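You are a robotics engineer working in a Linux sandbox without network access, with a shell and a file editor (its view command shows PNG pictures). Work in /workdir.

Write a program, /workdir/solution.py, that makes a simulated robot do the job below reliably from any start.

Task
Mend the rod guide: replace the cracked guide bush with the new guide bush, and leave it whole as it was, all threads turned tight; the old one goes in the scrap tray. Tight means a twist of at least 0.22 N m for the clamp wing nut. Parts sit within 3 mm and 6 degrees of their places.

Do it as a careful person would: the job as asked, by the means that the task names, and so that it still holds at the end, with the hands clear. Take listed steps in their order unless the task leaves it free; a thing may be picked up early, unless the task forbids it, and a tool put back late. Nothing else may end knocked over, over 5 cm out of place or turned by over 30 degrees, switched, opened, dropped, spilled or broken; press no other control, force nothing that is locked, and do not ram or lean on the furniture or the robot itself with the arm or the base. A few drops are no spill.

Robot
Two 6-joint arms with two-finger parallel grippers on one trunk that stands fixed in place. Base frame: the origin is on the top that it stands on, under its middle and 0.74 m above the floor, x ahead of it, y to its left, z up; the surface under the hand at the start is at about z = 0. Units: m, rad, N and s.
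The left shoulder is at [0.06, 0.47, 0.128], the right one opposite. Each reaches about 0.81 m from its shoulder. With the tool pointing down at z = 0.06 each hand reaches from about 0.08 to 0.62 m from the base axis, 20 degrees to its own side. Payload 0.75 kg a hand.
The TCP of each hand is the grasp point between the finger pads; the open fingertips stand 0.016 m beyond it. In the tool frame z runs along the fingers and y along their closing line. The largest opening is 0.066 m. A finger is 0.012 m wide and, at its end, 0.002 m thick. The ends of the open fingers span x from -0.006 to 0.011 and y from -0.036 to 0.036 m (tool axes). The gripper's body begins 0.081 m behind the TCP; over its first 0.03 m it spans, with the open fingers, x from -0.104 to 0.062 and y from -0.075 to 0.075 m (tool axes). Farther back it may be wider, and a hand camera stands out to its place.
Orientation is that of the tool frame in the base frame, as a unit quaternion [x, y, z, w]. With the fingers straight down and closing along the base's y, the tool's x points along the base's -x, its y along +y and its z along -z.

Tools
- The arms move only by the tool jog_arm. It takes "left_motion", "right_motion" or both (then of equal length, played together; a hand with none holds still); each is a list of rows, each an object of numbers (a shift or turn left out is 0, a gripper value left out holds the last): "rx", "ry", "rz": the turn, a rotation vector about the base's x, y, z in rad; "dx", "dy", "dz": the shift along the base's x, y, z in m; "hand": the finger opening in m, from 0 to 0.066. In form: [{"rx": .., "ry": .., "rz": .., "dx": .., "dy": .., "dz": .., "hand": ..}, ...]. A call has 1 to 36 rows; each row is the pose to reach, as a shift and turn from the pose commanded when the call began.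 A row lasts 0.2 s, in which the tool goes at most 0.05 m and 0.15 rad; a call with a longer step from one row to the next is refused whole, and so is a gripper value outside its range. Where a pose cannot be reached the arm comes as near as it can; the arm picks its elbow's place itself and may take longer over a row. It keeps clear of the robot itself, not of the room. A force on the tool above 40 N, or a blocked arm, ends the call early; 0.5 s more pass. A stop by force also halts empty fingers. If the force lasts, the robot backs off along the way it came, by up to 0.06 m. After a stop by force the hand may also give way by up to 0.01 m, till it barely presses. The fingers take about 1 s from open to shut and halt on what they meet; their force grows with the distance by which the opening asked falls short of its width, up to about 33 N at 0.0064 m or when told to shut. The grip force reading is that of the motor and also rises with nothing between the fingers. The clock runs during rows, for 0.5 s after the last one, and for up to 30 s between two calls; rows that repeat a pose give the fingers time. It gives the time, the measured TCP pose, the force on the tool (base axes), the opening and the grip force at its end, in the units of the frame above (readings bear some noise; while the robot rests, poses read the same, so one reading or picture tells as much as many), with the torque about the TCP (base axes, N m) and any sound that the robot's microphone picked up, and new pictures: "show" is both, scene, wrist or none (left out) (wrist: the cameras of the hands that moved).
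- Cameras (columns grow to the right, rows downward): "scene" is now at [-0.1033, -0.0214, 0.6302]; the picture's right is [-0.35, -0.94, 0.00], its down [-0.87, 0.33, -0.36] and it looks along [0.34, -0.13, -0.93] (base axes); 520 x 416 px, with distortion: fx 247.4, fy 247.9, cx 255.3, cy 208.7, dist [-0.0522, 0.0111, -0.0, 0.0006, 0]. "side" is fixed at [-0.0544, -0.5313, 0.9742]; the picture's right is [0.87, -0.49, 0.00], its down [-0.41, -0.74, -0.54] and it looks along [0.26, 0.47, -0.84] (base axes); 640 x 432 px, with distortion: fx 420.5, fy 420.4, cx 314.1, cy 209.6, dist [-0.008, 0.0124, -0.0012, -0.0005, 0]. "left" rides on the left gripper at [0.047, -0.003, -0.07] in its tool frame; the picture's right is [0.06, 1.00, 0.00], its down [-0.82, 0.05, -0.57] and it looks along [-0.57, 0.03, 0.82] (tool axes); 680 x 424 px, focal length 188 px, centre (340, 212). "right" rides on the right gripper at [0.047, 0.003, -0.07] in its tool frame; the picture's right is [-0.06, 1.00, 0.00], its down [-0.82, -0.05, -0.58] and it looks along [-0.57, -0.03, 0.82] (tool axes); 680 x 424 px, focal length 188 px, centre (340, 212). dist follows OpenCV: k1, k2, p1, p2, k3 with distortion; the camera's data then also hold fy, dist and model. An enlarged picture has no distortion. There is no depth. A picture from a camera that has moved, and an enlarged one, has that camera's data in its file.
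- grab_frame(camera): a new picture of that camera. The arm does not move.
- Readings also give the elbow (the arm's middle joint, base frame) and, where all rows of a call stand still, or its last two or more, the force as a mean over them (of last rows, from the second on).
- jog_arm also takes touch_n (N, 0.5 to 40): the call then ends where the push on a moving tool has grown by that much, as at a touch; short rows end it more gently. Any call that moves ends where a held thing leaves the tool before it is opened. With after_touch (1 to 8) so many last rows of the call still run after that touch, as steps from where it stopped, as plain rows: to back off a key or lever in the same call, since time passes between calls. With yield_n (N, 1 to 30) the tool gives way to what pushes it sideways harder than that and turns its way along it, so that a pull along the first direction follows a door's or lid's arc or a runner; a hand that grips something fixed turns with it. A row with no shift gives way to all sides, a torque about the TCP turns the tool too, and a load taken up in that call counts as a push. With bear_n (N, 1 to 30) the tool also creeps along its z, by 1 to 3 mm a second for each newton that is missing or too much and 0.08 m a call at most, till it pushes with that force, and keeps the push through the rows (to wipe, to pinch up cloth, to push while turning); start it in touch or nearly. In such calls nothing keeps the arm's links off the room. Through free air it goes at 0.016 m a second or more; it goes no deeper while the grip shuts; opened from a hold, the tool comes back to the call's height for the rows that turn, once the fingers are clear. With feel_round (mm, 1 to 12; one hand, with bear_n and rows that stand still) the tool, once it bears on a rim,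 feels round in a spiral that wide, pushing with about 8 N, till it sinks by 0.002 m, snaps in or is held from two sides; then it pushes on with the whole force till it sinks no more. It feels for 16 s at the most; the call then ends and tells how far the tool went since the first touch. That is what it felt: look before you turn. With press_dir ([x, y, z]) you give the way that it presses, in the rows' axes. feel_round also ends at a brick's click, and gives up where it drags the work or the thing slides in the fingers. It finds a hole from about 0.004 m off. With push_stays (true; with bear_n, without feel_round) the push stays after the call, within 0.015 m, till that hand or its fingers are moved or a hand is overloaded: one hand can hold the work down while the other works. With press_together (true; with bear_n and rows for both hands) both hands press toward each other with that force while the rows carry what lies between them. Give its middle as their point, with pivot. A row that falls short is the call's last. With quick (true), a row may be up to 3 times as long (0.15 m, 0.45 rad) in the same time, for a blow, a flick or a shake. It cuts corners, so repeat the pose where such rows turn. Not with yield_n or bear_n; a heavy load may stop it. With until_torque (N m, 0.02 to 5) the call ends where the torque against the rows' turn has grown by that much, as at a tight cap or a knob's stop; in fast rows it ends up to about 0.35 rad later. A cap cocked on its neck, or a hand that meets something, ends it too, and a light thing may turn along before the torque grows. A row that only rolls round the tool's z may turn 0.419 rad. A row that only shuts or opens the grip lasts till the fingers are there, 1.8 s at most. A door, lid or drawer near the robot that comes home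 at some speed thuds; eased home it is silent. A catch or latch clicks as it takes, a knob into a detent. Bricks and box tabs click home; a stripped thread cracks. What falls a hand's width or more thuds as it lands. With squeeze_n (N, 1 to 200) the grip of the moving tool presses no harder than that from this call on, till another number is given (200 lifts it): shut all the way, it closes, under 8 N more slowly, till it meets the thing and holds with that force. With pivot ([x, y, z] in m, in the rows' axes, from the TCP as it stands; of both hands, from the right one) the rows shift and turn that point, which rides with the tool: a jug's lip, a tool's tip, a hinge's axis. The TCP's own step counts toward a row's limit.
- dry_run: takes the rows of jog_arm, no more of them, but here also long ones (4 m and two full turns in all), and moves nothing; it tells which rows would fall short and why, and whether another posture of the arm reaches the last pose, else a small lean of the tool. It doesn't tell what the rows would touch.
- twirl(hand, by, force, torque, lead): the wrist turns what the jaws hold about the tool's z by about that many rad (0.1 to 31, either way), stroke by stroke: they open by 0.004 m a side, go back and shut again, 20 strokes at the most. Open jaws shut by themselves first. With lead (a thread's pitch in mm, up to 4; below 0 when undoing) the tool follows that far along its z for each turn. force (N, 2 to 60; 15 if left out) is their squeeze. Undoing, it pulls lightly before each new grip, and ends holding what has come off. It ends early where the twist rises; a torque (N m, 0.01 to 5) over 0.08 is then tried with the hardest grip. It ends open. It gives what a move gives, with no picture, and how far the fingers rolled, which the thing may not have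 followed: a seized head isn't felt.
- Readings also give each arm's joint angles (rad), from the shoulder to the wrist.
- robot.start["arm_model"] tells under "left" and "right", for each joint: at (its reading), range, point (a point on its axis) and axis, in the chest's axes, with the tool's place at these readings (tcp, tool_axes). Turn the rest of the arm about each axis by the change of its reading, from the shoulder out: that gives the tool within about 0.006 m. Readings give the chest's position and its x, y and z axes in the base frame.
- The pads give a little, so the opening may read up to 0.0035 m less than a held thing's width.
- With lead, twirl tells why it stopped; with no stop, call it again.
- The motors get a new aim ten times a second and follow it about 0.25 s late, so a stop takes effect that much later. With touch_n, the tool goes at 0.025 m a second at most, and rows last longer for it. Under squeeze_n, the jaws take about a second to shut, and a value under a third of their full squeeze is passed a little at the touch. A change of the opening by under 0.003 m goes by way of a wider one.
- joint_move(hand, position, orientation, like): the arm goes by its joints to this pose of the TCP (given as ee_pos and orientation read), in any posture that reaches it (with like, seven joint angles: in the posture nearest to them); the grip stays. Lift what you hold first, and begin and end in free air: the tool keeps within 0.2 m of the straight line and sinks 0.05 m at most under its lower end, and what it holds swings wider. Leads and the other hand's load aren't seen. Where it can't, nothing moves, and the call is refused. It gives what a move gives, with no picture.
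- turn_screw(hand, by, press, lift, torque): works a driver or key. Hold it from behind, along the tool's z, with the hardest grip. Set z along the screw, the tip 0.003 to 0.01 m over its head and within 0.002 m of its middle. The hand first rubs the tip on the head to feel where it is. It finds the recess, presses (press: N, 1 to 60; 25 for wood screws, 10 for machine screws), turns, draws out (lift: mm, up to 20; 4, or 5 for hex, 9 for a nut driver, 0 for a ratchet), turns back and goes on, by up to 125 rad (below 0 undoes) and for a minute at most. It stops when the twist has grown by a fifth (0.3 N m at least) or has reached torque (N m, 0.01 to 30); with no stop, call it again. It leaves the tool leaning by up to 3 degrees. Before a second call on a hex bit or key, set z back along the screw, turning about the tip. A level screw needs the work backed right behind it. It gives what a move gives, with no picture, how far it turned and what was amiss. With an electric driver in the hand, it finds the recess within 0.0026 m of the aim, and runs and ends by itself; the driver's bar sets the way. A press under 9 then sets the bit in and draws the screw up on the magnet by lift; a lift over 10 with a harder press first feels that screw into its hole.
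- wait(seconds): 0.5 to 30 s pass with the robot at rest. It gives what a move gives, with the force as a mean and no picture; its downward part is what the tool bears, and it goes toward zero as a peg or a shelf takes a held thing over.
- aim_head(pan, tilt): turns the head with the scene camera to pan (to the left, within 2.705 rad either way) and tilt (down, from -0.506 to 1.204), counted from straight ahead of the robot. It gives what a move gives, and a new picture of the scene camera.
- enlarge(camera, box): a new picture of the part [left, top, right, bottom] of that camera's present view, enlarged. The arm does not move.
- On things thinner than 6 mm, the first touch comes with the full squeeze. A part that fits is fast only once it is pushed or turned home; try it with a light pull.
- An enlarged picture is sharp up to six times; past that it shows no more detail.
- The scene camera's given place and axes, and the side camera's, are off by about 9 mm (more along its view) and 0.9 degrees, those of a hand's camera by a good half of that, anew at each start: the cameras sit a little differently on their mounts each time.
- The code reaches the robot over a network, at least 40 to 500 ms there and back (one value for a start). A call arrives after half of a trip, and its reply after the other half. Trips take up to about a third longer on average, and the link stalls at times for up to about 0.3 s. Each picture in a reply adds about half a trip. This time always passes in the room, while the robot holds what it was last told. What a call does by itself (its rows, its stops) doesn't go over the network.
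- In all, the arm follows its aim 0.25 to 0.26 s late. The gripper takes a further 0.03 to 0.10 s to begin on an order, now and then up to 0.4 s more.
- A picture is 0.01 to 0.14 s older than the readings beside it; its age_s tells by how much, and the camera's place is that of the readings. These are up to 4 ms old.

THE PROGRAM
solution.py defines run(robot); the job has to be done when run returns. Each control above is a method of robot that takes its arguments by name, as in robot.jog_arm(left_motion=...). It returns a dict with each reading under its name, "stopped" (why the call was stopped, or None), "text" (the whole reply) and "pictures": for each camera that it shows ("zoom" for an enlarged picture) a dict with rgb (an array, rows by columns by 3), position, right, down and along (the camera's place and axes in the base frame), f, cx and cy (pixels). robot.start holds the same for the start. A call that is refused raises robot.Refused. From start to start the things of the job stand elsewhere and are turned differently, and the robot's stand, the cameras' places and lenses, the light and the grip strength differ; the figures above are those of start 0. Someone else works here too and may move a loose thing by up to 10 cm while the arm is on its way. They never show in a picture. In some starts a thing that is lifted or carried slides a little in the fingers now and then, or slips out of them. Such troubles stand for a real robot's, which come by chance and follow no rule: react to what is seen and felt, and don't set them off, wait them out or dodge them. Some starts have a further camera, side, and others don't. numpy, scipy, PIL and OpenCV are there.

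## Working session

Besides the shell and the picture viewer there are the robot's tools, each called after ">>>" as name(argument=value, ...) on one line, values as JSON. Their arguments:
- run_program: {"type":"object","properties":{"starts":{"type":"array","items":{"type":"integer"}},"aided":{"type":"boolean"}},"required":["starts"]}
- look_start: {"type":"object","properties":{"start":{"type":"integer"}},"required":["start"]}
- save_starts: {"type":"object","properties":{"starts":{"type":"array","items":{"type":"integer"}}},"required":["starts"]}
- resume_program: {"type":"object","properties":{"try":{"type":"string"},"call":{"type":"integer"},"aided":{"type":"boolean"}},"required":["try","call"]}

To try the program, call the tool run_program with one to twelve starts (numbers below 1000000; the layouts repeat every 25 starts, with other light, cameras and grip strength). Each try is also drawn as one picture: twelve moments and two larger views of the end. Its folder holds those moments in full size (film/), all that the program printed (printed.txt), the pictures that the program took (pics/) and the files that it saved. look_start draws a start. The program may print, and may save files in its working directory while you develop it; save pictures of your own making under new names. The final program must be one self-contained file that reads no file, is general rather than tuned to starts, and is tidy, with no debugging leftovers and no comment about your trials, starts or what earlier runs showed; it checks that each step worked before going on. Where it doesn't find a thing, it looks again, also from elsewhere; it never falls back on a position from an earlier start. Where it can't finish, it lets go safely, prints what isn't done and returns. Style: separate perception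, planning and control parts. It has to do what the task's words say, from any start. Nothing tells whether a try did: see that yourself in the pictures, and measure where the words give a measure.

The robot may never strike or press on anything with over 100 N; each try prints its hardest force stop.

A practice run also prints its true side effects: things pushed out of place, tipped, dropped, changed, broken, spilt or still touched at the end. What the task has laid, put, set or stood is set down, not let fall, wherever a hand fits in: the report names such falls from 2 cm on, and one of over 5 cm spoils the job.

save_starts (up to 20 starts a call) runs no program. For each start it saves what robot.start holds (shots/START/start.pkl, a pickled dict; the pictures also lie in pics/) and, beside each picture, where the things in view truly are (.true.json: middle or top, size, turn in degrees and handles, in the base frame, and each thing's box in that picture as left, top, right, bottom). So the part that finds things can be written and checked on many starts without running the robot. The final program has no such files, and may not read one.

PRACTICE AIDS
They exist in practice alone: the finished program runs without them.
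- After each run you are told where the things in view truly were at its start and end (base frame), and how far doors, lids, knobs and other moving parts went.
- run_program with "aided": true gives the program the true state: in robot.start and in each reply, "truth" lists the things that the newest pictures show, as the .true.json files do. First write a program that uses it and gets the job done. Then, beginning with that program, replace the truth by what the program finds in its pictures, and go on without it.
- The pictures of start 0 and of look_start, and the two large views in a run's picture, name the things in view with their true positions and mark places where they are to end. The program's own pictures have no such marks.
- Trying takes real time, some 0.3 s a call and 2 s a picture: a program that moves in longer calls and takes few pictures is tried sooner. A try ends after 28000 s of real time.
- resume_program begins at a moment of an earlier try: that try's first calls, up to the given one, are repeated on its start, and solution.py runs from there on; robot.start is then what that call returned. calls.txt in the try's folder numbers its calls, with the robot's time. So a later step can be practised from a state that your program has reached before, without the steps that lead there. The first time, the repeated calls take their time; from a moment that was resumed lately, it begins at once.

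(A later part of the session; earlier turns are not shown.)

```bash
cd /workdir && cat src/i_*.py; cat tmp/q2.py
```

```text
# ----------------------------------------------------------------------------
# Planning: grasps, free places and the hand's room
# ----------------------------------------------------------------------------

def from_above(tip, yaw):
    """The tool's pose with the fingers straight down and their ends at this point."""
    return pose(np.asarray(tip) + Z * FINGER_END, pointing_down(yaw))


class Grasp:
    """A way to hold a part, given in its frame: where the fingers end, how they point, and how they close.

    Only a proper grasp serves to fit the part. Any other takes it to the bare table, to be righted there.
    """

    def __init__(self, tip, approach, closing, width, proper=True, offset=3.5):
        axes = np.column_stack([np.cross(closing, approach), closing, approach])
        self.T = pose(mm(*tip), axes) @ pose(-X * offset * MM - Z * FINGER_END)
        self.width, self.opening, self.proper = width * MM, (width + 15) * MM, proper


SIGNS = (-1, 1)
NUT_FINGER_HEIGHT = 3.2 * MM
GRASPS = {
    NUT: [Grasp((0, 0, NUT_FINGER_HEIGHT / MM), -Z, s * Y, 17.7, offset=0) for s in SIGNS],
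    CLAMP: [Grasp((0, 24 * s, 5), -Z, s * X, 24, offset=0) for s in SIGNS],
    BUSH: [Grasp((0, 0, 8), -Z, s * X, 35) for s in SIGNS],
    ROD: [Grasp((KNOB[0] / MM, 0, -3.5), -Z, s * Y, 22, offset=3) for s in SIGNS],
}
# Lines along which a part can be pinched: middle, direction, length, and how far the fingers reach beyond.
PINCH_LINES = {
    NUT: [((0, 0, 18.5), X, 40.3, 4)]
    + [((0, 0, 6), turn(Z * angle * DEG) @ X, 17.7, 2.5) for angle in (55, 90, 125)]
    + [line for s in SIGNS for line in (((0, 7 * s, 6), Z, 12.4, 5.5), ((15 * s, 0, 17), Y, 4, 4))],
    CLAMP: [((0, y, 8.5), X, 24, 0) for y in (-44, -22, 22, 44)] + [((0, 22 * s, 8.5), Z, 17, -3) for s in SIGNS],
    BUSH: [((0, 0, 0), X, 35, -4)]
    + [((x, 0, 0), turn(X * k * np.pi / 4) @ Y, width, 4)
       for k in range(4) for x, width in ((-15, 34), (0, 26), (15, 34))],
    ROD: [],
}
GRASPS[OLD_BUSH], PINCH_LINES[OLD_BUSH] = GRASPS[BUSH], PINCH_LINES[BUSH]


class Rest:
    """A way to set down a part that sits in the tool at the pose held: its pose T over the origin, and the cost.

    A hand that leans about its closing line turns the part by as much. One that leans sideways stands it
    on an edge, over which it then tips it by a quarter turn in all.
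    """

    LEANS = [Y * angle * DEG for angle in range(-55, 36, 5)] + [X * s * 50 * DEG for s in SIGNS]

    def __init__(self, kind, grasp, held, lean):
        self.tips = lean[0] != 0
        self.pressed = self.tips or grasp.proper
        T = kind.resting(pointing_down(0) @ turn(lean) @ held[:3, :3])
        tool = T @ inv(held)
        fingers, body = apply(tool, finger_skin(grasp.width + 4 * MM)), apply(tool, GRIPPER)
        lowest = min(fingers[:, 2].min(), body[:, 2].min() - 0.018)
        self.T = raised(T, max(-lowest, 0 if self.pressed else 2 * MM))
        up = -turn(lean * (1.8, 1, 1))[2] @ held[:3, :3]
        askew = abs(np.arcsin(np.clip(up[0], -1, 1))) if kind.round_about_x else np.arccos(np.clip(up[2], -1, 1))
        left = askew if askew < 36 * DEG else 2.5 if askew < 135 * DEG else 4
        self.cost = left + 0.4 * lean @ lean + 40 * apply(self.T, kind.middle)[2] + 100 * max(-lowest, 0)


def best_rest(kind, grasp, held, leans=Rest.LEANS):
    if grasp.proper:
        return Rest(kind, grasp, inv(grasp.T), 0 * X)
    return min((Rest(kind, grasp, held, lean) for lean in leans), key=lambda rest: rest.cost)


def pinches(kind, T):
    """The grasps along those pinch lines that are about level, with the part at pose T; each with a cost."""
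    up = T[2, :3]
    floor = (kind.points @ up).min() + 0.5 * MM
    for centre, line, width, beyond in PINCH_LINES[kind]:
        for sign, swing in product(SIGNS, (-45, -30, -15, 0, 15, 30)) if abs(line @ up) < 0.6 else ():
            approach = turn(sign * line * swing * DEG) @ unit(line * (line @ up) - up)
            grasp = Grasp(centre + beyond * approach, approach, sign * line, width, False)
            sunk = max(floor - (apply(grasp.T, finger_skin(grasp.opening)) @ up).min(), 0)
            grasp.T = pose(up * sunk) @ grasp.T
            shut = apply(grasp.T, finger_skin(grasp.width + 2 * MM))
            if sunk < 4 * MM and not kind.body.hides(-approach, shut).any():
                yield grasp, 0.6 + 150 * sunk + 8 * norm(mm(*centre) - kind.middle)


def ranked_grasps(kind, T, anyhow):
    """The grasps for a part at pose T with their costs, the cheapest first; anyhow: it need not be righted."""
    ranked = []
    for grasp, cost in [(grasp, 0.0) for grasp in GRASPS[kind]] + list(pinches(kind, T)):
        tool = T @ grasp.T
        lean, clearance = np.arccos(np.clip(-tool[2, 2], -1, 1)), apply(tool, GRIPPER)[:, 2].min()
        if lean < (40 if grasp.proper else 50) * DEG and clearance > 0.018:
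            cost += (2 if grasp.proper else 0.7) * lean ** 2 + 40 * max(0.035 - clearance, 0)
            if not grasp.proper:
                cost += best_rest(kind, grasp, inv(grasp.T), [0 * X] if anyhow else Rest.LEANS).cost
            ranked.append((grasp, cost))
    return sorted(ranked, key=lambda pair: pair[1])


def detours(start, end):
    """The two upper corners of a way: first as they are, then moved ever farther from the pole."""
    way = (end - start)[:3, 3]
    closest = start[:3, 3] + way * np.clip(-(start[:2, 3] @ way[:2]) / (way[:2] @ way[:2] + 1e-9), 0, 1)
    yield start, end
    for size in (0.02, 0.04, 0.07, 0.1):
        aside = pose((unit(closest * (1, 1, 0)) + 0.5 * (X + Z)) * size)
        yield from ((aside @ start, end), (start, aside @ end), (aside @ start, aside @ end))


class Room:
    """The bare table as the head saw it, the camera pole, and what stands tall at the table's far side."""

    POLE_RADIUS, FOOT_RADIUS, WRIST_RADIUS = 0.033, 0.05, 0.05
    MARGIN = 0.03

    def __init__(self, bench):
        self.bench = bench
        self.bare, self.ahead = np.zeros(Plan.POINTS.shape[:2], bool), np.ones(Plan.POINTS.shape[:2])

    def chart(self, view):
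        bare = cv2.morphologyEx(Plan(view).bare().astype(np.uint8), cv2.MORPH_OPEN, np.ones((7, 7), np.uint8)) > 0
        self.bare = bare & (Plan.POINTS[..., 0] > -0.02)
        low = bare | Plan.within(self.bench.guide.pose, mm(-100, -65), mm(100, 65))
        self.ahead = Plan.depth(np.maximum.accumulate(low[::-1], axis=0)[::-1])

    def crowding(self, hand, q):
        """A measure of how near gripper and wrist come to the pole, which leans back, and to the tall things."""
        tool, _, joints = hand.chain.links(q)
        hull = np.vstack([joints[4], apply(tool, GRIPPER), apply(tool, finger_skin(0.04))])
        apart = np.hypot(hull[:, 0] + np.maximum(0.4 * hull[:, 2] - 0.035, 0), hull[:, 1])
        apart[0] -= self.WRIST_RADIUS
        pole = (apart - np.where(hull[:, 2] < 0.06, self.FOOT_RADIUS, self.POLE_RADIUS)).min()
        hull = apply(hand.bearings.true_pose(q) @ inv(tool), hull[:1 + len(GRIPPER)])
        before = Plan.read(self.ahead, hull) + 0.3 * hull[:, 2]
        before[0] -= self.WRIST_RADIUS
        gaps = np.array([pole, before.min()])
        return 10 * np.maximum(self.MARGIN - gaps, 0).sum() + 100 * max(0.005 - pole, 0)

    def strain(self, hand, q):
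        """A measure of how near the arm is to being stretched, folded, or straight in the wrist."""
        elbow, twist, pitch, roll = q[2], abs(q[3]), q[4], abs(q[5])
        if roll > 2.75 or pitch < 0.3 or twist > 1.6:
            return np.inf
        wrist = 4 * max(0.7 - pitch, 0) + 4 * max(twist - 1, 0) + 0.01 * roll ** 2
        return wrist + 8 * max(elbow - 2.3, 0) * max(twist - 0.2, 0) + 15 * max(0.03 - hand.chain.spare(q), 0)

    def cost(self, hand, poses):
        joints = [hand.joints_for(T) for T in poses]
        if any(q is None for q in joints):
            return np.inf
        return sum(self.crowding(hand, q) + self.strain(hand, q) for q in joints)

    def way(self, hand, start, end, goal):
        """Poses that lead to the goal by these two corners, which are moved where the way would be crowded."""
        here, ways = hand.pose, []
        for corners in detours(start, end):
            first, second = map(hand.drawn_in, corners)
            stops = [first] * (norm(first - here) > 3 * MM) + [second] * (norm(second - goal) > 3 * MM) + [goal]
            try:
                costs = [self.crowding(hand, q) for q in [hand.arm.joints] + hand.path(stops, 0.02)]
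            except Trouble:
                continue
            if max(costs) < max(costs[0], costs[-1], 0.12) + 0.03:
                return stops
            ways.append((max(costs), stops))
        if not ways:
            raise Trouble(f"the {hand.side} arm has no way to where it is needed")
        return min(ways, key=lambda way: way[0])[1]

    def easiest(self, hand, options):
        """Of several lists of tool poses, the index of the one that suits the arm best."""
        costs = [self.cost(hand, poses) for poses in options]
        if min(costs) == np.inf:
            raise Trouble(f"a place is out of the {hand.side} arm's reach")
        return int(np.argmin(costs))

    def serves(self, hand, part, places, farther, higher):
        """Whether a hand that holds the part properly reaches one of these poses, with so much to spare."""
        spare = pose(unit((places[0][:3, 3] - hand.chain.shoulder) * (1, 1, 0)) * farther + Z * higher)
        return any(self.cost(hand, [spare @ P @ grasp.T]) < np.inf
                   for P in places for grasp in GRASPS[part.kind])

    def hindrance(self, part, T, opening):
        """A measure of how much is in the way of the hand at pose T, or nearly so, and of like tries that failed."""
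        shifts = mm((0, 0, 0), (4, 0, 0), (-4, 0, 0), (0, 4, 0), (0, -4, 0), (0, 0, -18), (0, 0, -35))
        skin = apply(T, np.vstack(finger_skin(opening) + shifts[:, None]))
        hits = self.bench.others(part).hides(100 * Z, skin).reshape(len(shifts), -1)
        struck = Placed(gripper_model(opening), T).hides(-100 * Z, self.bench.cloud(part)).sum()
        alike = [abs(F[:3, 1] @ T[:3, 1]) > 0.9 and norm((F - T)[:2, 3]) < 0.025 for F in part.tries]
        return 0.6 * hits.any(1).sum() + 0.01 * hits.sum() + 0.8 * np.sqrt(struck) + 1.2 * sum(alike)

    def best_grasp(self, hand, part, places, anyhow):
        """The grasp that suits the part as it lies, and its cost; a proper one has to suit one of these poses too."""
        best, least = None, np.inf
        for grasp, cost in ranked_grasps(part.kind, part.pose, anyhow):
            if cost >= least:
                break
            T = part.pose @ grasp.T
            cost += self.cost(hand, [T, T @ pose(-Z * 0.04)])
            if cost < least and grasp.proper:
                cost += min((self.cost(hand, [P @ grasp.T]) for P in places), default=0)
            if cost < least and (part.holder is Table or not grasp.proper):
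                cost += self.hindrance(part, T, grasp.opening)
            if cost < least:
                best, least = grasp, cost
        note("grasps", hand.side, round(least, 2), best and (best.proper, round(best.width * 1e3), np.round((part.pose @ best.T)[2, :3], 2)))
        return best, least

    def free_place(self, part, rest, near, hands):
        """A pose like rest on the bare table, near a point and within the hands' reach; the first holds the part."""
        bench, points = self.bench, Plan.POINTS
        taken = Plan.within(bench.guide.pose, mm(-120, -85), mm(120, 85))
        taken |= Plan.within(bench.guide.pose, mm(0, -25), mm(210, 25))
        for other in bench.parts:
            if other.holder is Table and other not in (part, bench.guide):
                taken |= np.linalg.norm(points - other.middle[:2], axis=2) < other.kind.radius
        depth, untaken = Plan.depth(self.bare & ~taken), Plan.depth(~taken)
        cost = np.linalg.norm(points - near[:2], axis=2) + 5 * np.maximum(0.09 - self.ahead, 0)
        cost += 5 * np.maximum(0.15 - np.linalg.norm(points, axis=2), 0)
        cost += sum(np.linalg.norm(points - F[:2, 3], axis=2) < 0.05 for F in part.tries)
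        for hand in hands:
            cost += self.remoteness(hand, points)
        options = []
        for yaw in np.arange(0, 2 * np.pi, np.pi / 6):
            turned = flat_pose(0, 0, 0, yaw) @ rest
            tool = turned @ inv(part.T)
            hull = np.vstack([apply(tool, GRIPPER * share) for share in (0.5, 1)])
            ends = [s * turned[:3, 1] * max(part.kind.radius - 0.022, 0) for s in (-1, 0, 1)]
            room = [Plan.read(depth, points + point[:2]) - 0.036 for point in ends]
            room += [Plan.read(depth, points + point[:2]) - 0.01 for point in hull[hull[:, 2] < 0.04]]
            room += [Plan.read(untaken, points + point[:2]) for point in hull[hull[:, 2] < 0.09][::2]]
            total = cost - 20 * np.minimum(np.min(room, axis=0), 0)
            if tool[2, 2] > -0.9:
                total += self.remoteness(hands[0], points - 0.17 * tool[:2, 2], 0.08)
            shift = pose((*points[np.unravel_index(total.argmin(), total.shape)], 0))
            tool = shift @ tool
            effort = self.cost(hands[0], [tool, raised(tool, 0.1), tool @ pose(-Z * 0.06)])
            effort += self.hindrance(part, tool, part.grasp.opening)
            options.append((total.min() + effort, shift @ turned))
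        total, place = min(options, key=lambda option: option[0])
        note("place", round(total, 2), mmdeg(difference(np.eye(4), place)), np.round((place @ inv(part.T))[2, :3], 2))
        if total == np.inf:
            raise Trouble(f"there is no place for the {part.name}")
        return place

    def remoteness(self, hand, points, band=0.16):
        """A measure of how far points lie outside the ring round the shoulder in which the wrist is at ease."""
        return 20 * np.maximum(np.abs(np.linalg.norm(points - hand.chain.shoulder[:2], axis=2) - 0.375) - band, 0)

    def viewpoint(self, hand, part, spot, unlike=None):
        """A pose from which the hand's camera sees a part at this spot; from another side than the view unlike."""
        back = (hand.chain.shoulder - spot) * (1, 1, 0)
        tip = spot * (1, 1, 0) + unit(back) * max(0.01, norm(back) - 0.52) + Z * max(0.1, spot[2] + 0.06)
        outward = unit(tip * (1, 1, 0)) * max(0.06, 0.16 - norm(tip[:2]))
        aside = unit((spot - apply(self.bench.guide.pose, SADDLE)) * (1, 1, 0)) * 0.05
        around = spot + mm((0, 0, 0), (12, 0, 0), (-12, 0, 0), (0, 12, 0), (0, -12, 0))
        others, options = self.bench.others(part), []
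        for away, k in product((0 * X, unit(back) * 0.06, outward, aside), range(-2, 3)):
            T = from_above(tip + away, heading(back) + k * np.pi / 4)
            eye = (T @ hand.mount)[:3, 3]
            apart = norm(unit(eye - spot) - unit(unlike.camera[:3, 3] - spot)) if unlike else 0.0
            cost = self.cost(hand, [T]) + others.hides(eye, around).mean() + norm(away) - 1.5 * min(apart, 0.4)
            options.append((cost, T))
        return min(options, key=lambda option: option[0])[1]

    def stroke_range(self, hand, tip):
        """The half turn of the wrist's roll in which the hand is least crowded over this point."""
        q = hand.joints_for(from_above(tip, heading(hand.chain.shoulder - tip)))
        if q is None:
            raise Trouble(f"a wing nut is out of the {hand.side} arm's reach")
        rolls = np.arange(-2.5, 2.51, 0.1)
        costs = [self.crowding(hand, np.r_[q[:5], r]) + 0.003 * r * r for r in rolls]
        low = rolls[np.convolve(costs, np.ones(32), "valid").argmin()]
        return low, low + np.pi
import sys; sys.path.insert(0,'/workdir')
from ds import *
d='runs/031_start24/pics/'
L=pickle.load(open('runs/032_start24/log.pkl','rb'))
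ref=View(loadpic(d+'342_zoom.png')).camera@inv(nominal_mount('right'))
for i in (269,271,279,283,287):
    r=L[i][2]; T=pose(r['right_ee_pos'],Rotation.from_quat(r['right_orientation']).as_matrix()); print(i,L[i][0],mmdeg(difference(ref,T)))
J=pickle.load(open('runs/032_start24/cp_7.pkl','rb')); mount=J['right'][2]; print('mount',mmdeg(difference(nominal_mount('right'),mount)))
g=GRASPS[CLAMP][0]; N=inv(g.T); T=N; ims=[]; labs=[]
for n in (321,323,325,342,344,358,360,373,375,0,408,410,412,420,422,428,430,439,441,0,474,476,478,489,491,503,505):
    if n==0: T=N; print(); continue
    V=View(loadpic(d+f'{n}_zoom.png')); V.camera=mount; block_fingers(V,mount,0.0232)
    spread=spread_of(2,2.5,5,4)
    fit=refine(V,CLAMP.body,T,spread,Body()); w=None
    if fit.share<.8:
        wide=best_fit(V,CLAMP.body,CLAMP.middle,[T]+scattered(T,CLAMP.middle,1.5*spread,80),3*spread[0],spread,Body()); w=round(wide.share,2)
        if wide.share>fit.share+.04: fit=wide
    f0=refine(V,CLAMP.body,N,np.r_[spread[:3],.7*DEG,5*DEG,1*DEG],Body())
    print(n,round(fit.share,2),w,mmdeg(difference(N,fit.T)),'  tight',round(f0.share,2),mmdeg(difference(N,f0.T))); T=fit.T
    if n in(323,344,410,412): ims+=[overlay(V,CLAMP.body,fit.T)[:300,190:470],overlay(V,CLAMP.body,f0.T)[:300,190:470]]
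cv2.imwrite('tmp/m.png',cv2.resize(np.vstack([np.hstack(ims[0::2]),np.hstack(ims[1::2])]),None,fx=1.4,fy=1.4)[...,::-1])
```

```bash
cd /workdir && sed -n '/^class Outline/,$p' src/d_view.py; grep -n "def turned_about" -A6 src/*.py; cat dev0.py 2>/dev/null | head -80; cat build.py
```

```text
class Outline:
    """The edge points of a body that a view shows, with the body at pose T in the camera's axes."""

    def __init__(self, view, body, T, others=(), spacing=4.0):
        eye = inv(T)[:3, 3]
        step = max(spacing * norm(eye) / view.f, 0.5 * MM)
        points, tangents = body.edges(eye, step)
        keep = (np.abs((unit(points - eye) * tangents).sum(1)) < 0.93) & ~body.hides(eye, points)
        self.view, self.points, self.tangents = view, points[keep], tangents[keep]
        self.unhindered = len(self.points)
        self.keep((apply(T, self.points)[:, 2] > 0.015) & view.free(view.project(apply(T, self.points))))
        for shape in others:
            self.keep(~shape.hides(eye, self.points))

    def keep(self, chosen):
        self.points, self.tangents = self.points[chosen], self.tangents[chosen]

    def at(self, T):
        """Pixels of the points and the edges' normals there."""
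        pixels = self.view.project(apply(T, self.points))
        along = unit(self.view.project(apply(T, self.points + 1e-4 * self.tangents)) - pixels)
        return pixels, np.column_stack([-along[:, 1], along[:, 0]])

    def best_shift(self, T, reach, stride, blur):
        """The shift in pixels under which the outline finds most evidence, and that evidence."""
        pixels, normals = self.at(T)
        bins = np.round(np.arctan2(normals[:, 1], normals[:, 0]) * 8 / np.pi).astype(int) % 8
        steps = np.arange(-(reach // stride), reach // stride + 1) * stride
        at = np.round(pixels).astype(int)
        columns = np.clip(at[:, 0, None, None] + steps[None, None, :], 0, self.view.size[0] - 1)
        rows = np.clip(at[:, 1, None, None] + steps[None, :, None], 0, self.view.size[1] - 1)
        evidence = self.view.edge_maps(blur)[bins[:, None, None], rows, columns].mean(0)
        row, column = np.unravel_index(evidence.argmax(), evidence.shape)
        return np.array([steps[column], steps[row]], float), float(evidence.max())

    def search(self, T, reach):
        """Looks along each normal for an edge: its pixel, the normal and a weight (0 if none)."""
        view = self.view
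        pixels, normals = self.at(T)
        offsets = np.arange(-reach - 1.5, reach + 1.6, 0.5)
        line = pixels[:, None] + offsets[None, :, None] * normals[:, None]
        along = np.column_stack([normals[:, 1], -normals[:, 0]])[:, None]
        profile = sum(view.sample(view.smooth, line + k * along) for k in (-1.5, 0, 1.5)) / 3
        slope = np.linalg.norm(profile[:, 2:] - profile[:, :-2], axis=2)
        left, middle, right = slope[:, :-2], slope[:, 1:-1], slope[:, 2:]
        strength = middle / (5 + 0.05 * profile[:, 2:-2].mean(2))
        peak = (middle > left) & (middle >= right) & (strength > 0.45) & view.free(line[:, 2:-2], 1)
        offsets = offsets[2:-2]
        merit = peak * np.minimum(strength, 2.5) * np.exp(-0.5 * (offsets / (0.7 * reach)) ** 2)
        rows, best = np.arange(len(pixels)), merit.argmax(1)
        a, b, c = left[rows, best], middle[rows, best], right[rows, best]
        found = offsets[best] + 0.25 * (a - c) / np.minimum(a - 2 * b + c, -1e-6) * peak[rows, best]
        weight = peak[rows, best] * np.minimum(strength[rows, best] / 1.5, 1)
        return pixels + found[:, None] * normals, normals, weight

    def misfit(self, T, targets, normals):
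        """Distances from the found edges in pixels, and their change with a small motion of the body."""
        q = apply(T, self.points)
        residual = ((self.view.project(q) - targets) * normals).sum(1)
        gradient = np.column_stack([normals, -(normals * q[:, :2]).sum(1) / q[:, 2]]) * self.view.f / q[:, 2:]
        gradient = gradient @ T[:3, :3]
        return residual, np.hstack([gradient, np.cross(self.points, gradient)])


class Fit:
    """Result of fitting: the body's pose, the share and count of edge points met, and how sure the pose is."""

    def __init__(self, T, share=0.0, count=0, information=None):
        self.T, self.share, self.count = T, share, count
        self.merit = share * count / (count + 8)
        self.information = np.zeros((6, 6)) if information is None else information


def spread_of(shift, height, tilt, yaw):
    """How far a pose may be off, from millimetres and degrees."""
    return np.r_[shift * MM, shift * MM, height * MM, tilt * DEG, tilt * DEG, yaw * DEG]


def refine(view, body, start, spread, others, reaches=(8, 6, 4, 3, 2), spacing=3.0):
    """Fits the body's pose in the room to the picture's edges; others may hide it."""
    turned = np.kron(np.eye(2), start[:3, :3])
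    stiffness = turned.T @ np.diag(1 / spread ** 2) @ turned
    T = prior = inv(view.camera) @ start
    coarseness = view.coarseness(start[:3, 3])
    for reach in np.array(reaches) * coarseness:
        outline = Outline(view, body, T, [Placed(others, inv(view.camera @ T))], spacing)
        if len(outline.points) < 12:
            return Fit(start)
        targets, normals, weight = outline.search(T, reach)
        for scale in (0.6 * reach, 0.4 * reach, 0.25 * reach):
            residual, jacobian = outline.misfit(T, targets, normals)
            w = weight / (1 + (residual / scale) ** 2) ** 2 / max(1.0, 0.5 * reach) ** 2
            information = jacobian.T @ (w[:, None] * jacobian)
            pull = jacobian.T @ (w * residual) + stiffness @ difference(prior, T)
            T = T @ nudge(-np.linalg.solve(information + stiffness, pull))
    met = (weight > 0) & (np.abs(outline.misfit(T, targets, normals)[0]) < coarseness)
    return Fit(view.camera @ T, float(met.mean()), int(met.sum()), information)


def proof(view, body, T, others):
    """How well a picture bears out a body at pose T, from 0 to 1.

    Clutter lends an outline edges in one or two directions, so they have to be met in all of them, and
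    little of the outline may be hidden.
    """
    seen, coarseness = inv(view.camera) @ T, view.coarseness(T[:3, 3])
    outline = Outline(view, body, seen, [Placed(others, inv(T))], 3.0)
    if len(outline.points) < 40:
        return 0.0
    targets, normals, weight = outline.search(seen, 2 * coarseness)
    across, along = (np.linalg.norm(np.subtract(*view.sample(view.smooth, [targets + way, targets - way])), axis=1)
                     for way in (1.5 * normals, normals[:, ::-1] * (1.5, -1.5)))
    met = (weight > 0) & (np.abs(outline.misfit(seen, targets, normals)[0]) < coarseness) & (along < 0.3 * across)
    directions = np.cos(np.arctan2(normals[:, 1:], normals[:, :1]) - np.arange(8) * np.pi / 8) ** 16
    shares = (met @ directions + met.mean() + 1e-3) / (directions.sum(0) + 1)
    return float(np.exp(np.log(shares).mean()) * np.sqrt(len(met) / outline.unhindered))


def slid_home(view, body, middle, trials, reach):
    """Slides each trial pose level, by up to this reach, to where its outline suits best. The best come first."""
    scale, ranked = view.scale(apply(trials[0], middle)), []
    blur, pixels = int(np.clip(1.2 * MM * scale, 5, 11)), int(np.ceil(reach * scale))
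    for trial in trials:
        centre, T = apply(trial, middle), inv(view.camera) @ trial
        outline = Outline(view, body, T, spacing=blur + 1)
        if len(outline.points) > 15:
            shift, evidence = outline.best_shift(T, pixels, max(blur // 2, 2 + pixels // 35), blur)
            slid = pose(view.on_level(view.pixels(centre) + shift, centre[2]) - centre) @ trial
            ranked.append((evidence * (1 - 1 / np.sqrt(len(outline.points))), slid))
    return [trial for _, trial in sorted(ranked, key=lambda pair: -pair[0])]


def leading_fits(view, body, middle, trials, reach, spread, others, count=6):
    """Refines the trial poses that suit the picture best."""
    return [refine(view, body, trial, spread, others, (10, 7, 5, 4, 3, 2), 4.0)
            for trial in slid_home(view, body, middle, trials, reach)[:count]] or [Fit(trials[0])]


def best_fit(*arguments):
    return max(leading_fits(*arguments), key=lambda fit: fit.merit)


def turned_about(T, point, vector):
    """Pose T turned about a point of its own, by a rotation vector in the room's axes."""
    centre, R = apply(T, point), turn(vector)
    return pose(centre - R @ centre, R) @ T


def depth_reversed(view, T, middle):
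    """The pose at which a body that is its own mirror image in y has the same silhouette, near and far exchanged."""
    ray = unit(apply(T, middle) - view.camera[:3, 3])
    rotation = (np.eye(3) - 2 * np.outer(ray, ray)) @ T[:3, :3] * (1, -1, 1)
    return pose(apply(T, middle) - rotation @ middle, rotation)


def scattered(T, middle, spread, count):
    """Poses strewn round T in height and turn."""
    steps = np.random.default_rng(count).normal(size=(count, 4)) * spread[2:]
    return [pose(Z * step[0]) @ turned_about(T, middle, step[1:]) for step in steps]


def wide_fit(view, body, middle, T, spread, others):
    """Fits a body that may be far off pose T, by rounds of trials that close in on the best fit so far."""
    best = Fit(T)
    for share, reach, count in ((1, 2.7, 200), (0.5, 0.7, 70), (0.3, 0.4, 30)):
        trials = [best.T] + scattered(best.T, middle, share * spread, count)
        fits = leading_fits(view, body, middle, trials, reach * spread[0], spread_of(10, 10, 3.5, 3.5), others, 8)
        best = max([best, *fits], key=lambda fit: fit.merit)
    return best
src/d_view.py:237:def turned_about(T, point, vector):
src/d_view.py-238-    """Pose T turned about a point of its own, by a rotation vector in the room's axes."""
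src/d_view.py-239-    centre, R = apply(T, point), turn(vector)
src/d_view.py-240-    return pose(centre - R @ centre, R) @ T
src/d_view.py-241-
src/d_view.py-242-
src/d_view.py-243-def depth_reversed(view, T, middle):
"""build.py            -> final solution.py;  build.py dev.py [runs/NNN_startK/cp_name.pkl] -> dev build (optionally resumed)"""
import glob,sys,re,os,base64,pickle,zlib
text=''.join(open(f).read() for f in sorted(glob.glob('/workdir/src/[a-z]_*.py')))
if len(sys.argv)>1:
    blob=open(sys.argv[2],'rb').read() if len(sys.argv)>2 else None
    if blob: print('resume at call',pickle.loads(blob)['call'])
    text+=f'\nimport base64,zlib\nBLOB={base64.b64encode(zlib.compress(blob)) if blob else None!r}\n'+open('/workdir/dev_common.py').read()+open(sys.argv[1]).read()
else: text=re.sub(r'(?m)^ *note\(.*\n','',text)
open('/workdir/solution.py','w').write(text.rstrip()+'\n')
compile(text,'solution.py','exec')
```

```bash
cd /workdir && cat src/l_hand.py; cat ds.py
```

```text
def eased(count):
    """Shares of a way, row by row, that start and end gently; no step is longer than 1 / count."""
    steps = np.r_[0.5, np.ones(max(count - 1, 0)), 0.5, 0.2] if count > 1 else np.array([0.75, 0.25])
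    return np.cumsum(steps) / steps.sum()


class Hand:
    """One hand in terms of its true pose, as far as the sightings of the guide have told it."""

    up = -Z

    def __init__(self, link, side):
        self.link, self.side = link, side
        self.arm = Arm(link, side)
        self.chain = self.arm.chain
        self.bearings = Bearings(self.chain)
        self.mount = nominal_mount(side)
        self.lens = View(link.robot.start["pictures"][side])

    @property
    def pose(self):
        return self.bearings.true_pose(self.arm.joints)

    @property
    def opening(self):
        return float(self.arm.reading("width"))

    def joints_for(self, goal):
        """Readings that give this true pose, with the wrist's roll within half a turn; None if there are none."""
        q = self.bearings.joints_for(goal, self.chain.guess(goal))
        if q is None:
            return None
        q[5] = wrap(q[5])
        within = (q > self.chain.low + 0.02).all() and (q < self.chain.high - 0.02).all()
        return q if within and self.chain.spare(q) > 4 * MM else None

    def drawn_in(self, T):
        """The nearest pose on the level way from T to the shoulder that the arm reaches with ease."""
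        inward = unit((self.chain.shoulder - T[:3, 3]) * (1, 1, 0))
        for nearer in (pose(inward * shift) @ T for shift in np.arange(0, 0.2, 0.01)):
            q = self.joints_for(nearer)
            if q is not None and self.chain.spare(q) > 0.012:
                return nearer
        return T

    def route(self, start, end, speed, spin=0.11):
        """Joint positions along which the tool goes straight while the wrist rolls evenly."""
        unrolled = np.r_[np.ones(5), 0]
        A, B = self.chain.tool_pose(start * unrolled), self.chain.tool_pose(end * unrolled)
        shift, twist, roll = B[:3, 3] - A[:3, 3], turn_vector(B @ inv(A)), end[5] - start[5]
        count = int(np.ceil(max(norm(shift) / speed, (norm(twist) + abs(roll)) / spin, 1)))
        q, path = start * unrolled, []
        for t in eased(count):
            q = self.chain.solve(pose(A[:3, 3] + t * shift, turn(t * twist) @ A[:3, :3]), q)
            if q is None:
                raise Trouble("a pose is out of reach")
            path.append(q + (1 - unrolled) * (start[5] + t * roll))
        return path

    def path(self, goals, speed):
        """Joint positions that lead straight from one true pose to the next."""
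        q, path = self.arm.joints, []
        for goal in goals:
            end = self.joints_for(goal)
            if end is None:
                raise Trouble("a pose is out of reach")
            path += self.route(q, end, speed)
            q = end
        return path

    def go(self, *goals, speed=0.03, **options):
        reply = self.arm.follow(self.path(goals, speed), **options)
        note("go", self.side, err(self, goals[-1]))
        return reply

    def settle(self, goal, point=Z * FINGER_END, within=0.8 * MM):
        """Corrects the pose until a point of the tool is over its place at the goal."""
        gain = 0.7
        for _ in range(7):
            before = apply(self.pose, point)
            off, lean = before - apply(goal, point), turn_vector(self.pose @ inv(goal))
            far = abs(off[2]) > 1.8 * MM or norm(off[:2]) > 3.5 * MM
            if far or norm(lean[:2]) > 1.3 * DEG or abs(lean[2]) > 4 * DEG:
                self.go(goal)
            elif norm(off[:2]) > within or abs(lean[2]) > 0.7 * DEG:
                self.trim(goal, point, gain)
                gain = gain + 0.4 if norm(apply(self.pose, point) - before) < 0.25 * MM else 0.7
            else:
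                return

    def feed(self, goal, way, beyond):
        """Goes in steps along a direction to the goal and beyond it, until something holds the tool back.

        Returns how far short of the goal the tool ends.
        """
        short = way @ (goal - self.pose)[:3, 3]
        for left in np.linspace(short, -beyond, 1 + int(np.ceil(max(short + beyond, MM) / (5.6 * MM))))[1:]:
            self.go(pose(-way * left) @ goal, speed=0.004, free=False, hold=1)
            short = way @ (goal - self.pose)[:3, 3]
            lag, push = short - left, -way @ self.arm.reading("contact_force")
            note("  fed", round(lag * 1e3, 1), round(push, 1))
            if lag / MM + 0.5 * push > 7.3:
                self.arm.relax()
                break
        note("feed", round(short * 1e3, 1), round(left * 1e3, 1), ft(self))
        return short

    def trim(self, goal, point, gain):
        """Brings a point of the tool over its place at the goal by the wrist alone, which has little play."""
        q, T = self.arm.joints, self.pose
        J = self.chain.forward(q + self.bearings.state[:6])[1][:, 3:]
        moves = J[:3] + np.cross(J[3:].T, T[:3, :3] @ point).T
        error = np.r_[(apply(goal, point) - apply(T, point))[:2], turn_vector(goal @ inv(T))[2]]
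        step = np.linalg.solve(np.vstack([moves[:2], J[5]]), error)
        step[2] *= abs(error[2]) > 0.3 * DEG
        self.arm.follow([q + np.r_[0, 0, 0, gain * step]], hold=1)
        note("trim", mmdeg(np.r_[apply(self.pose, point) - apply(goal, point), turn_vector(self.pose @ inv(goal))]))

    def grip(self, opening, **options):
        return self.arm.send([self.arm.aim] * 2, opening, **options)

    def roll(self, angle, before=None, step=0.4, **options):
        """Rolls the wrist to this reading, after setting the fingers to the opening before."""
        aim = self.arm.aim
        by = angle - aim[5]
        count = max(int(np.ceil(abs(by) / step)), 1)
        shares = np.r_[[0] * 2 * (before is not None), np.arange(1, count + 1) / count, 1]
        return self.arm.send([aim + np.r_[np.zeros(5), by * t] for t in shares], before, **options)

    def view(self, reply=None, box=None):
        """A picture of the hand's camera, with the fingers masked and the camera's true pose."""
        if box is not None:
            picture = self.link.call("enlarge", camera=self.side, box=box)["pictures"]["zoom"]
        else:
            picture = (reply or self.link.call("grab_frame", camera=self.side))["pictures"][self.side]
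        view = View(picture)
        view.camera = self.camera
        block_fingers(view, self.mount, self.opening)
        return view

    def closer(self, point, radius):
        """An enlarged view of a ball round this point."""
        return self.view(box=self.lens.frame(self.camera, point, radius))

    @property
    def camera(self):
        return self.pose @ self.mount

    def calibrate(self):
        """Finds the camera's true place on the hand from the fingers' edges."""
        shots = []
        for opening in (0.04, 0.015, FULL_OPENING):
            reply = self.arm.send([self.arm.aim] * 3, opening, show="wrist")
            shots.append((View(reply["pictures"][self.side]), self.opening))
        zoom = self.link.call("enlarge", camera=self.side, box=[int(k * n / 3) for k in (1, 2) for n in self.lens.size])
        shots.append((View(zoom["pictures"]["zoom"]), self.opening))
        mount = find_mount(self.side, shots)
        if mount is not None:
            self.mount = mount
        return mount is not None


class Head:
    """The scene camera."""

    TILT = 1.2

    def __init__(self, link):
        self.link, self.lens = link, None

    def view(self, pan):
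        self.lens = View(self.link.call("aim_head", pan=pan, tilt=self.TILT)["pictures"]["scene"])
        return self.lens

    def closer(self, point, radius):
        box = self.lens.frame(self.lens.camera, point, radius)
        return View(self.link.call("enlarge", camera="scene", box=box)["pictures"]["zoom"])
from lib import *
import zlib,os,functools
np.set_printoptions(linewidth=200,suppress=True,precision=2)
WORD={'NUT':'nut','CLAMP':'bush clamp','BUSH':'new guide','OLD_BUSH':'cracked','TRAY':'tray','ROD':'shift','BASE':'rod guide'}
@functools.cache
def picfiles(run):
    L=pickle.load(open(f'runs/{run}/log.pkl','rb')); files=[f for f in sorted(glob.glob(f'runs/{run}/pics/*.png'),key=lambda f:int(os.path.basename(f).split('_')[0])) if not os.path.basename(f).startswith('000_')]
    out={}; k=0
    for i,(n,a,r) in enumerate(L[1:],1):
        for c in r.get('pictures',{}): assert files[k].endswith(c+'.png'); out[i]=files[k]; k+=1
    return out
def records(pattern):
    out=[]
    for f in sorted(glob.glob(f'runs/{pattern}/fits.pkl')):
        run=f.split('/')[1]; F=picfiles(run)
        out+=[dict(r,run=run,file=F[r['call']],kind=r['state'][r['index']][1],id=f"{run[:3]}_{run[9:]}:{r['call']}") for r in pickle.load(open(f,'rb'))]
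    return out
def restore(r):
    v=View(loadpic(r['file'])); v.camera=r['camera'].copy(); v.blocked=np.unpackbits(np.frombuffer(zlib.decompress(r['blocked']),np.uint8))[:v.blocked.size].reshape(v.blocked.shape)
    b=Bench()
    for p,(name,kind,T,built,h,lost) in zip(b.parts,r['state']):
        p.holder,p.T,p.as_built,p.lost=(None,None,False,False) if T is None else (Table,T,built,lost)
    return v,b,b.parts[r['index']]
def trues(r):
    """true middles (in the program's frame) and tilts of things of the record's kind"""
    tr=r['truth'] or []; g=[t for t in tr if t['name']=='rod guide']; G=r['state'][0][2]
    if not g or G is None: g=[t for t in start_truth(r['run']) if t['name']=='rod guide']
    F=np.eye(4) if G is None else G@inv(flat_pose(*g[0]['centre'][:2],0,g[0]['yaw']*DEG))
    return [(apply(F,t['centre']),t['tilt']) for t in tr if WORD[r['kind']] in t['name'] and 'tilt' in t]
@functools.cache
def start_truth(run): return pickle.load(open(f'runs/{run}/log.pkl','rb'))[0][2]['truth']
def overlay(v,body,T,others=Body(),col=(0,255,0),im=None):
    im=v.rgb.copy() if im is None else im; C=inv(v.camera)@T; ol=Outline(v,body,C,[Placed(others,inv(T))],3.0)
    if len(ol.points):
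        for x,y in np.round(ol.at(C)[0]).astype(int): im[max(y,0):y+2,max(x,0):x+2]=col
    return im
def sheet(ims,out,cols=3,scale=.8,labels=None):
    ims=[cv2.resize(cv2.copyMakeBorder(i,0,max(0,424-i.shape[0]),0,max(0,680-i.shape[1]),0)[:424,:680],None,fx=scale,fy=scale,interpolation=cv2.INTER_AREA) for i in ims]
    for i,l in zip(ims,labels or []): cv2.putText(i,str(l),(3,12),0,.45,(255,255,0),1)
    ims+=[ims[0]*0]*(-len(ims)%cols)
    cv2.imwrite(out,np.vstack([np.hstack(ims[i:i+cols]) for i in range(0,len(ims),cols)])[...,::-1])
```

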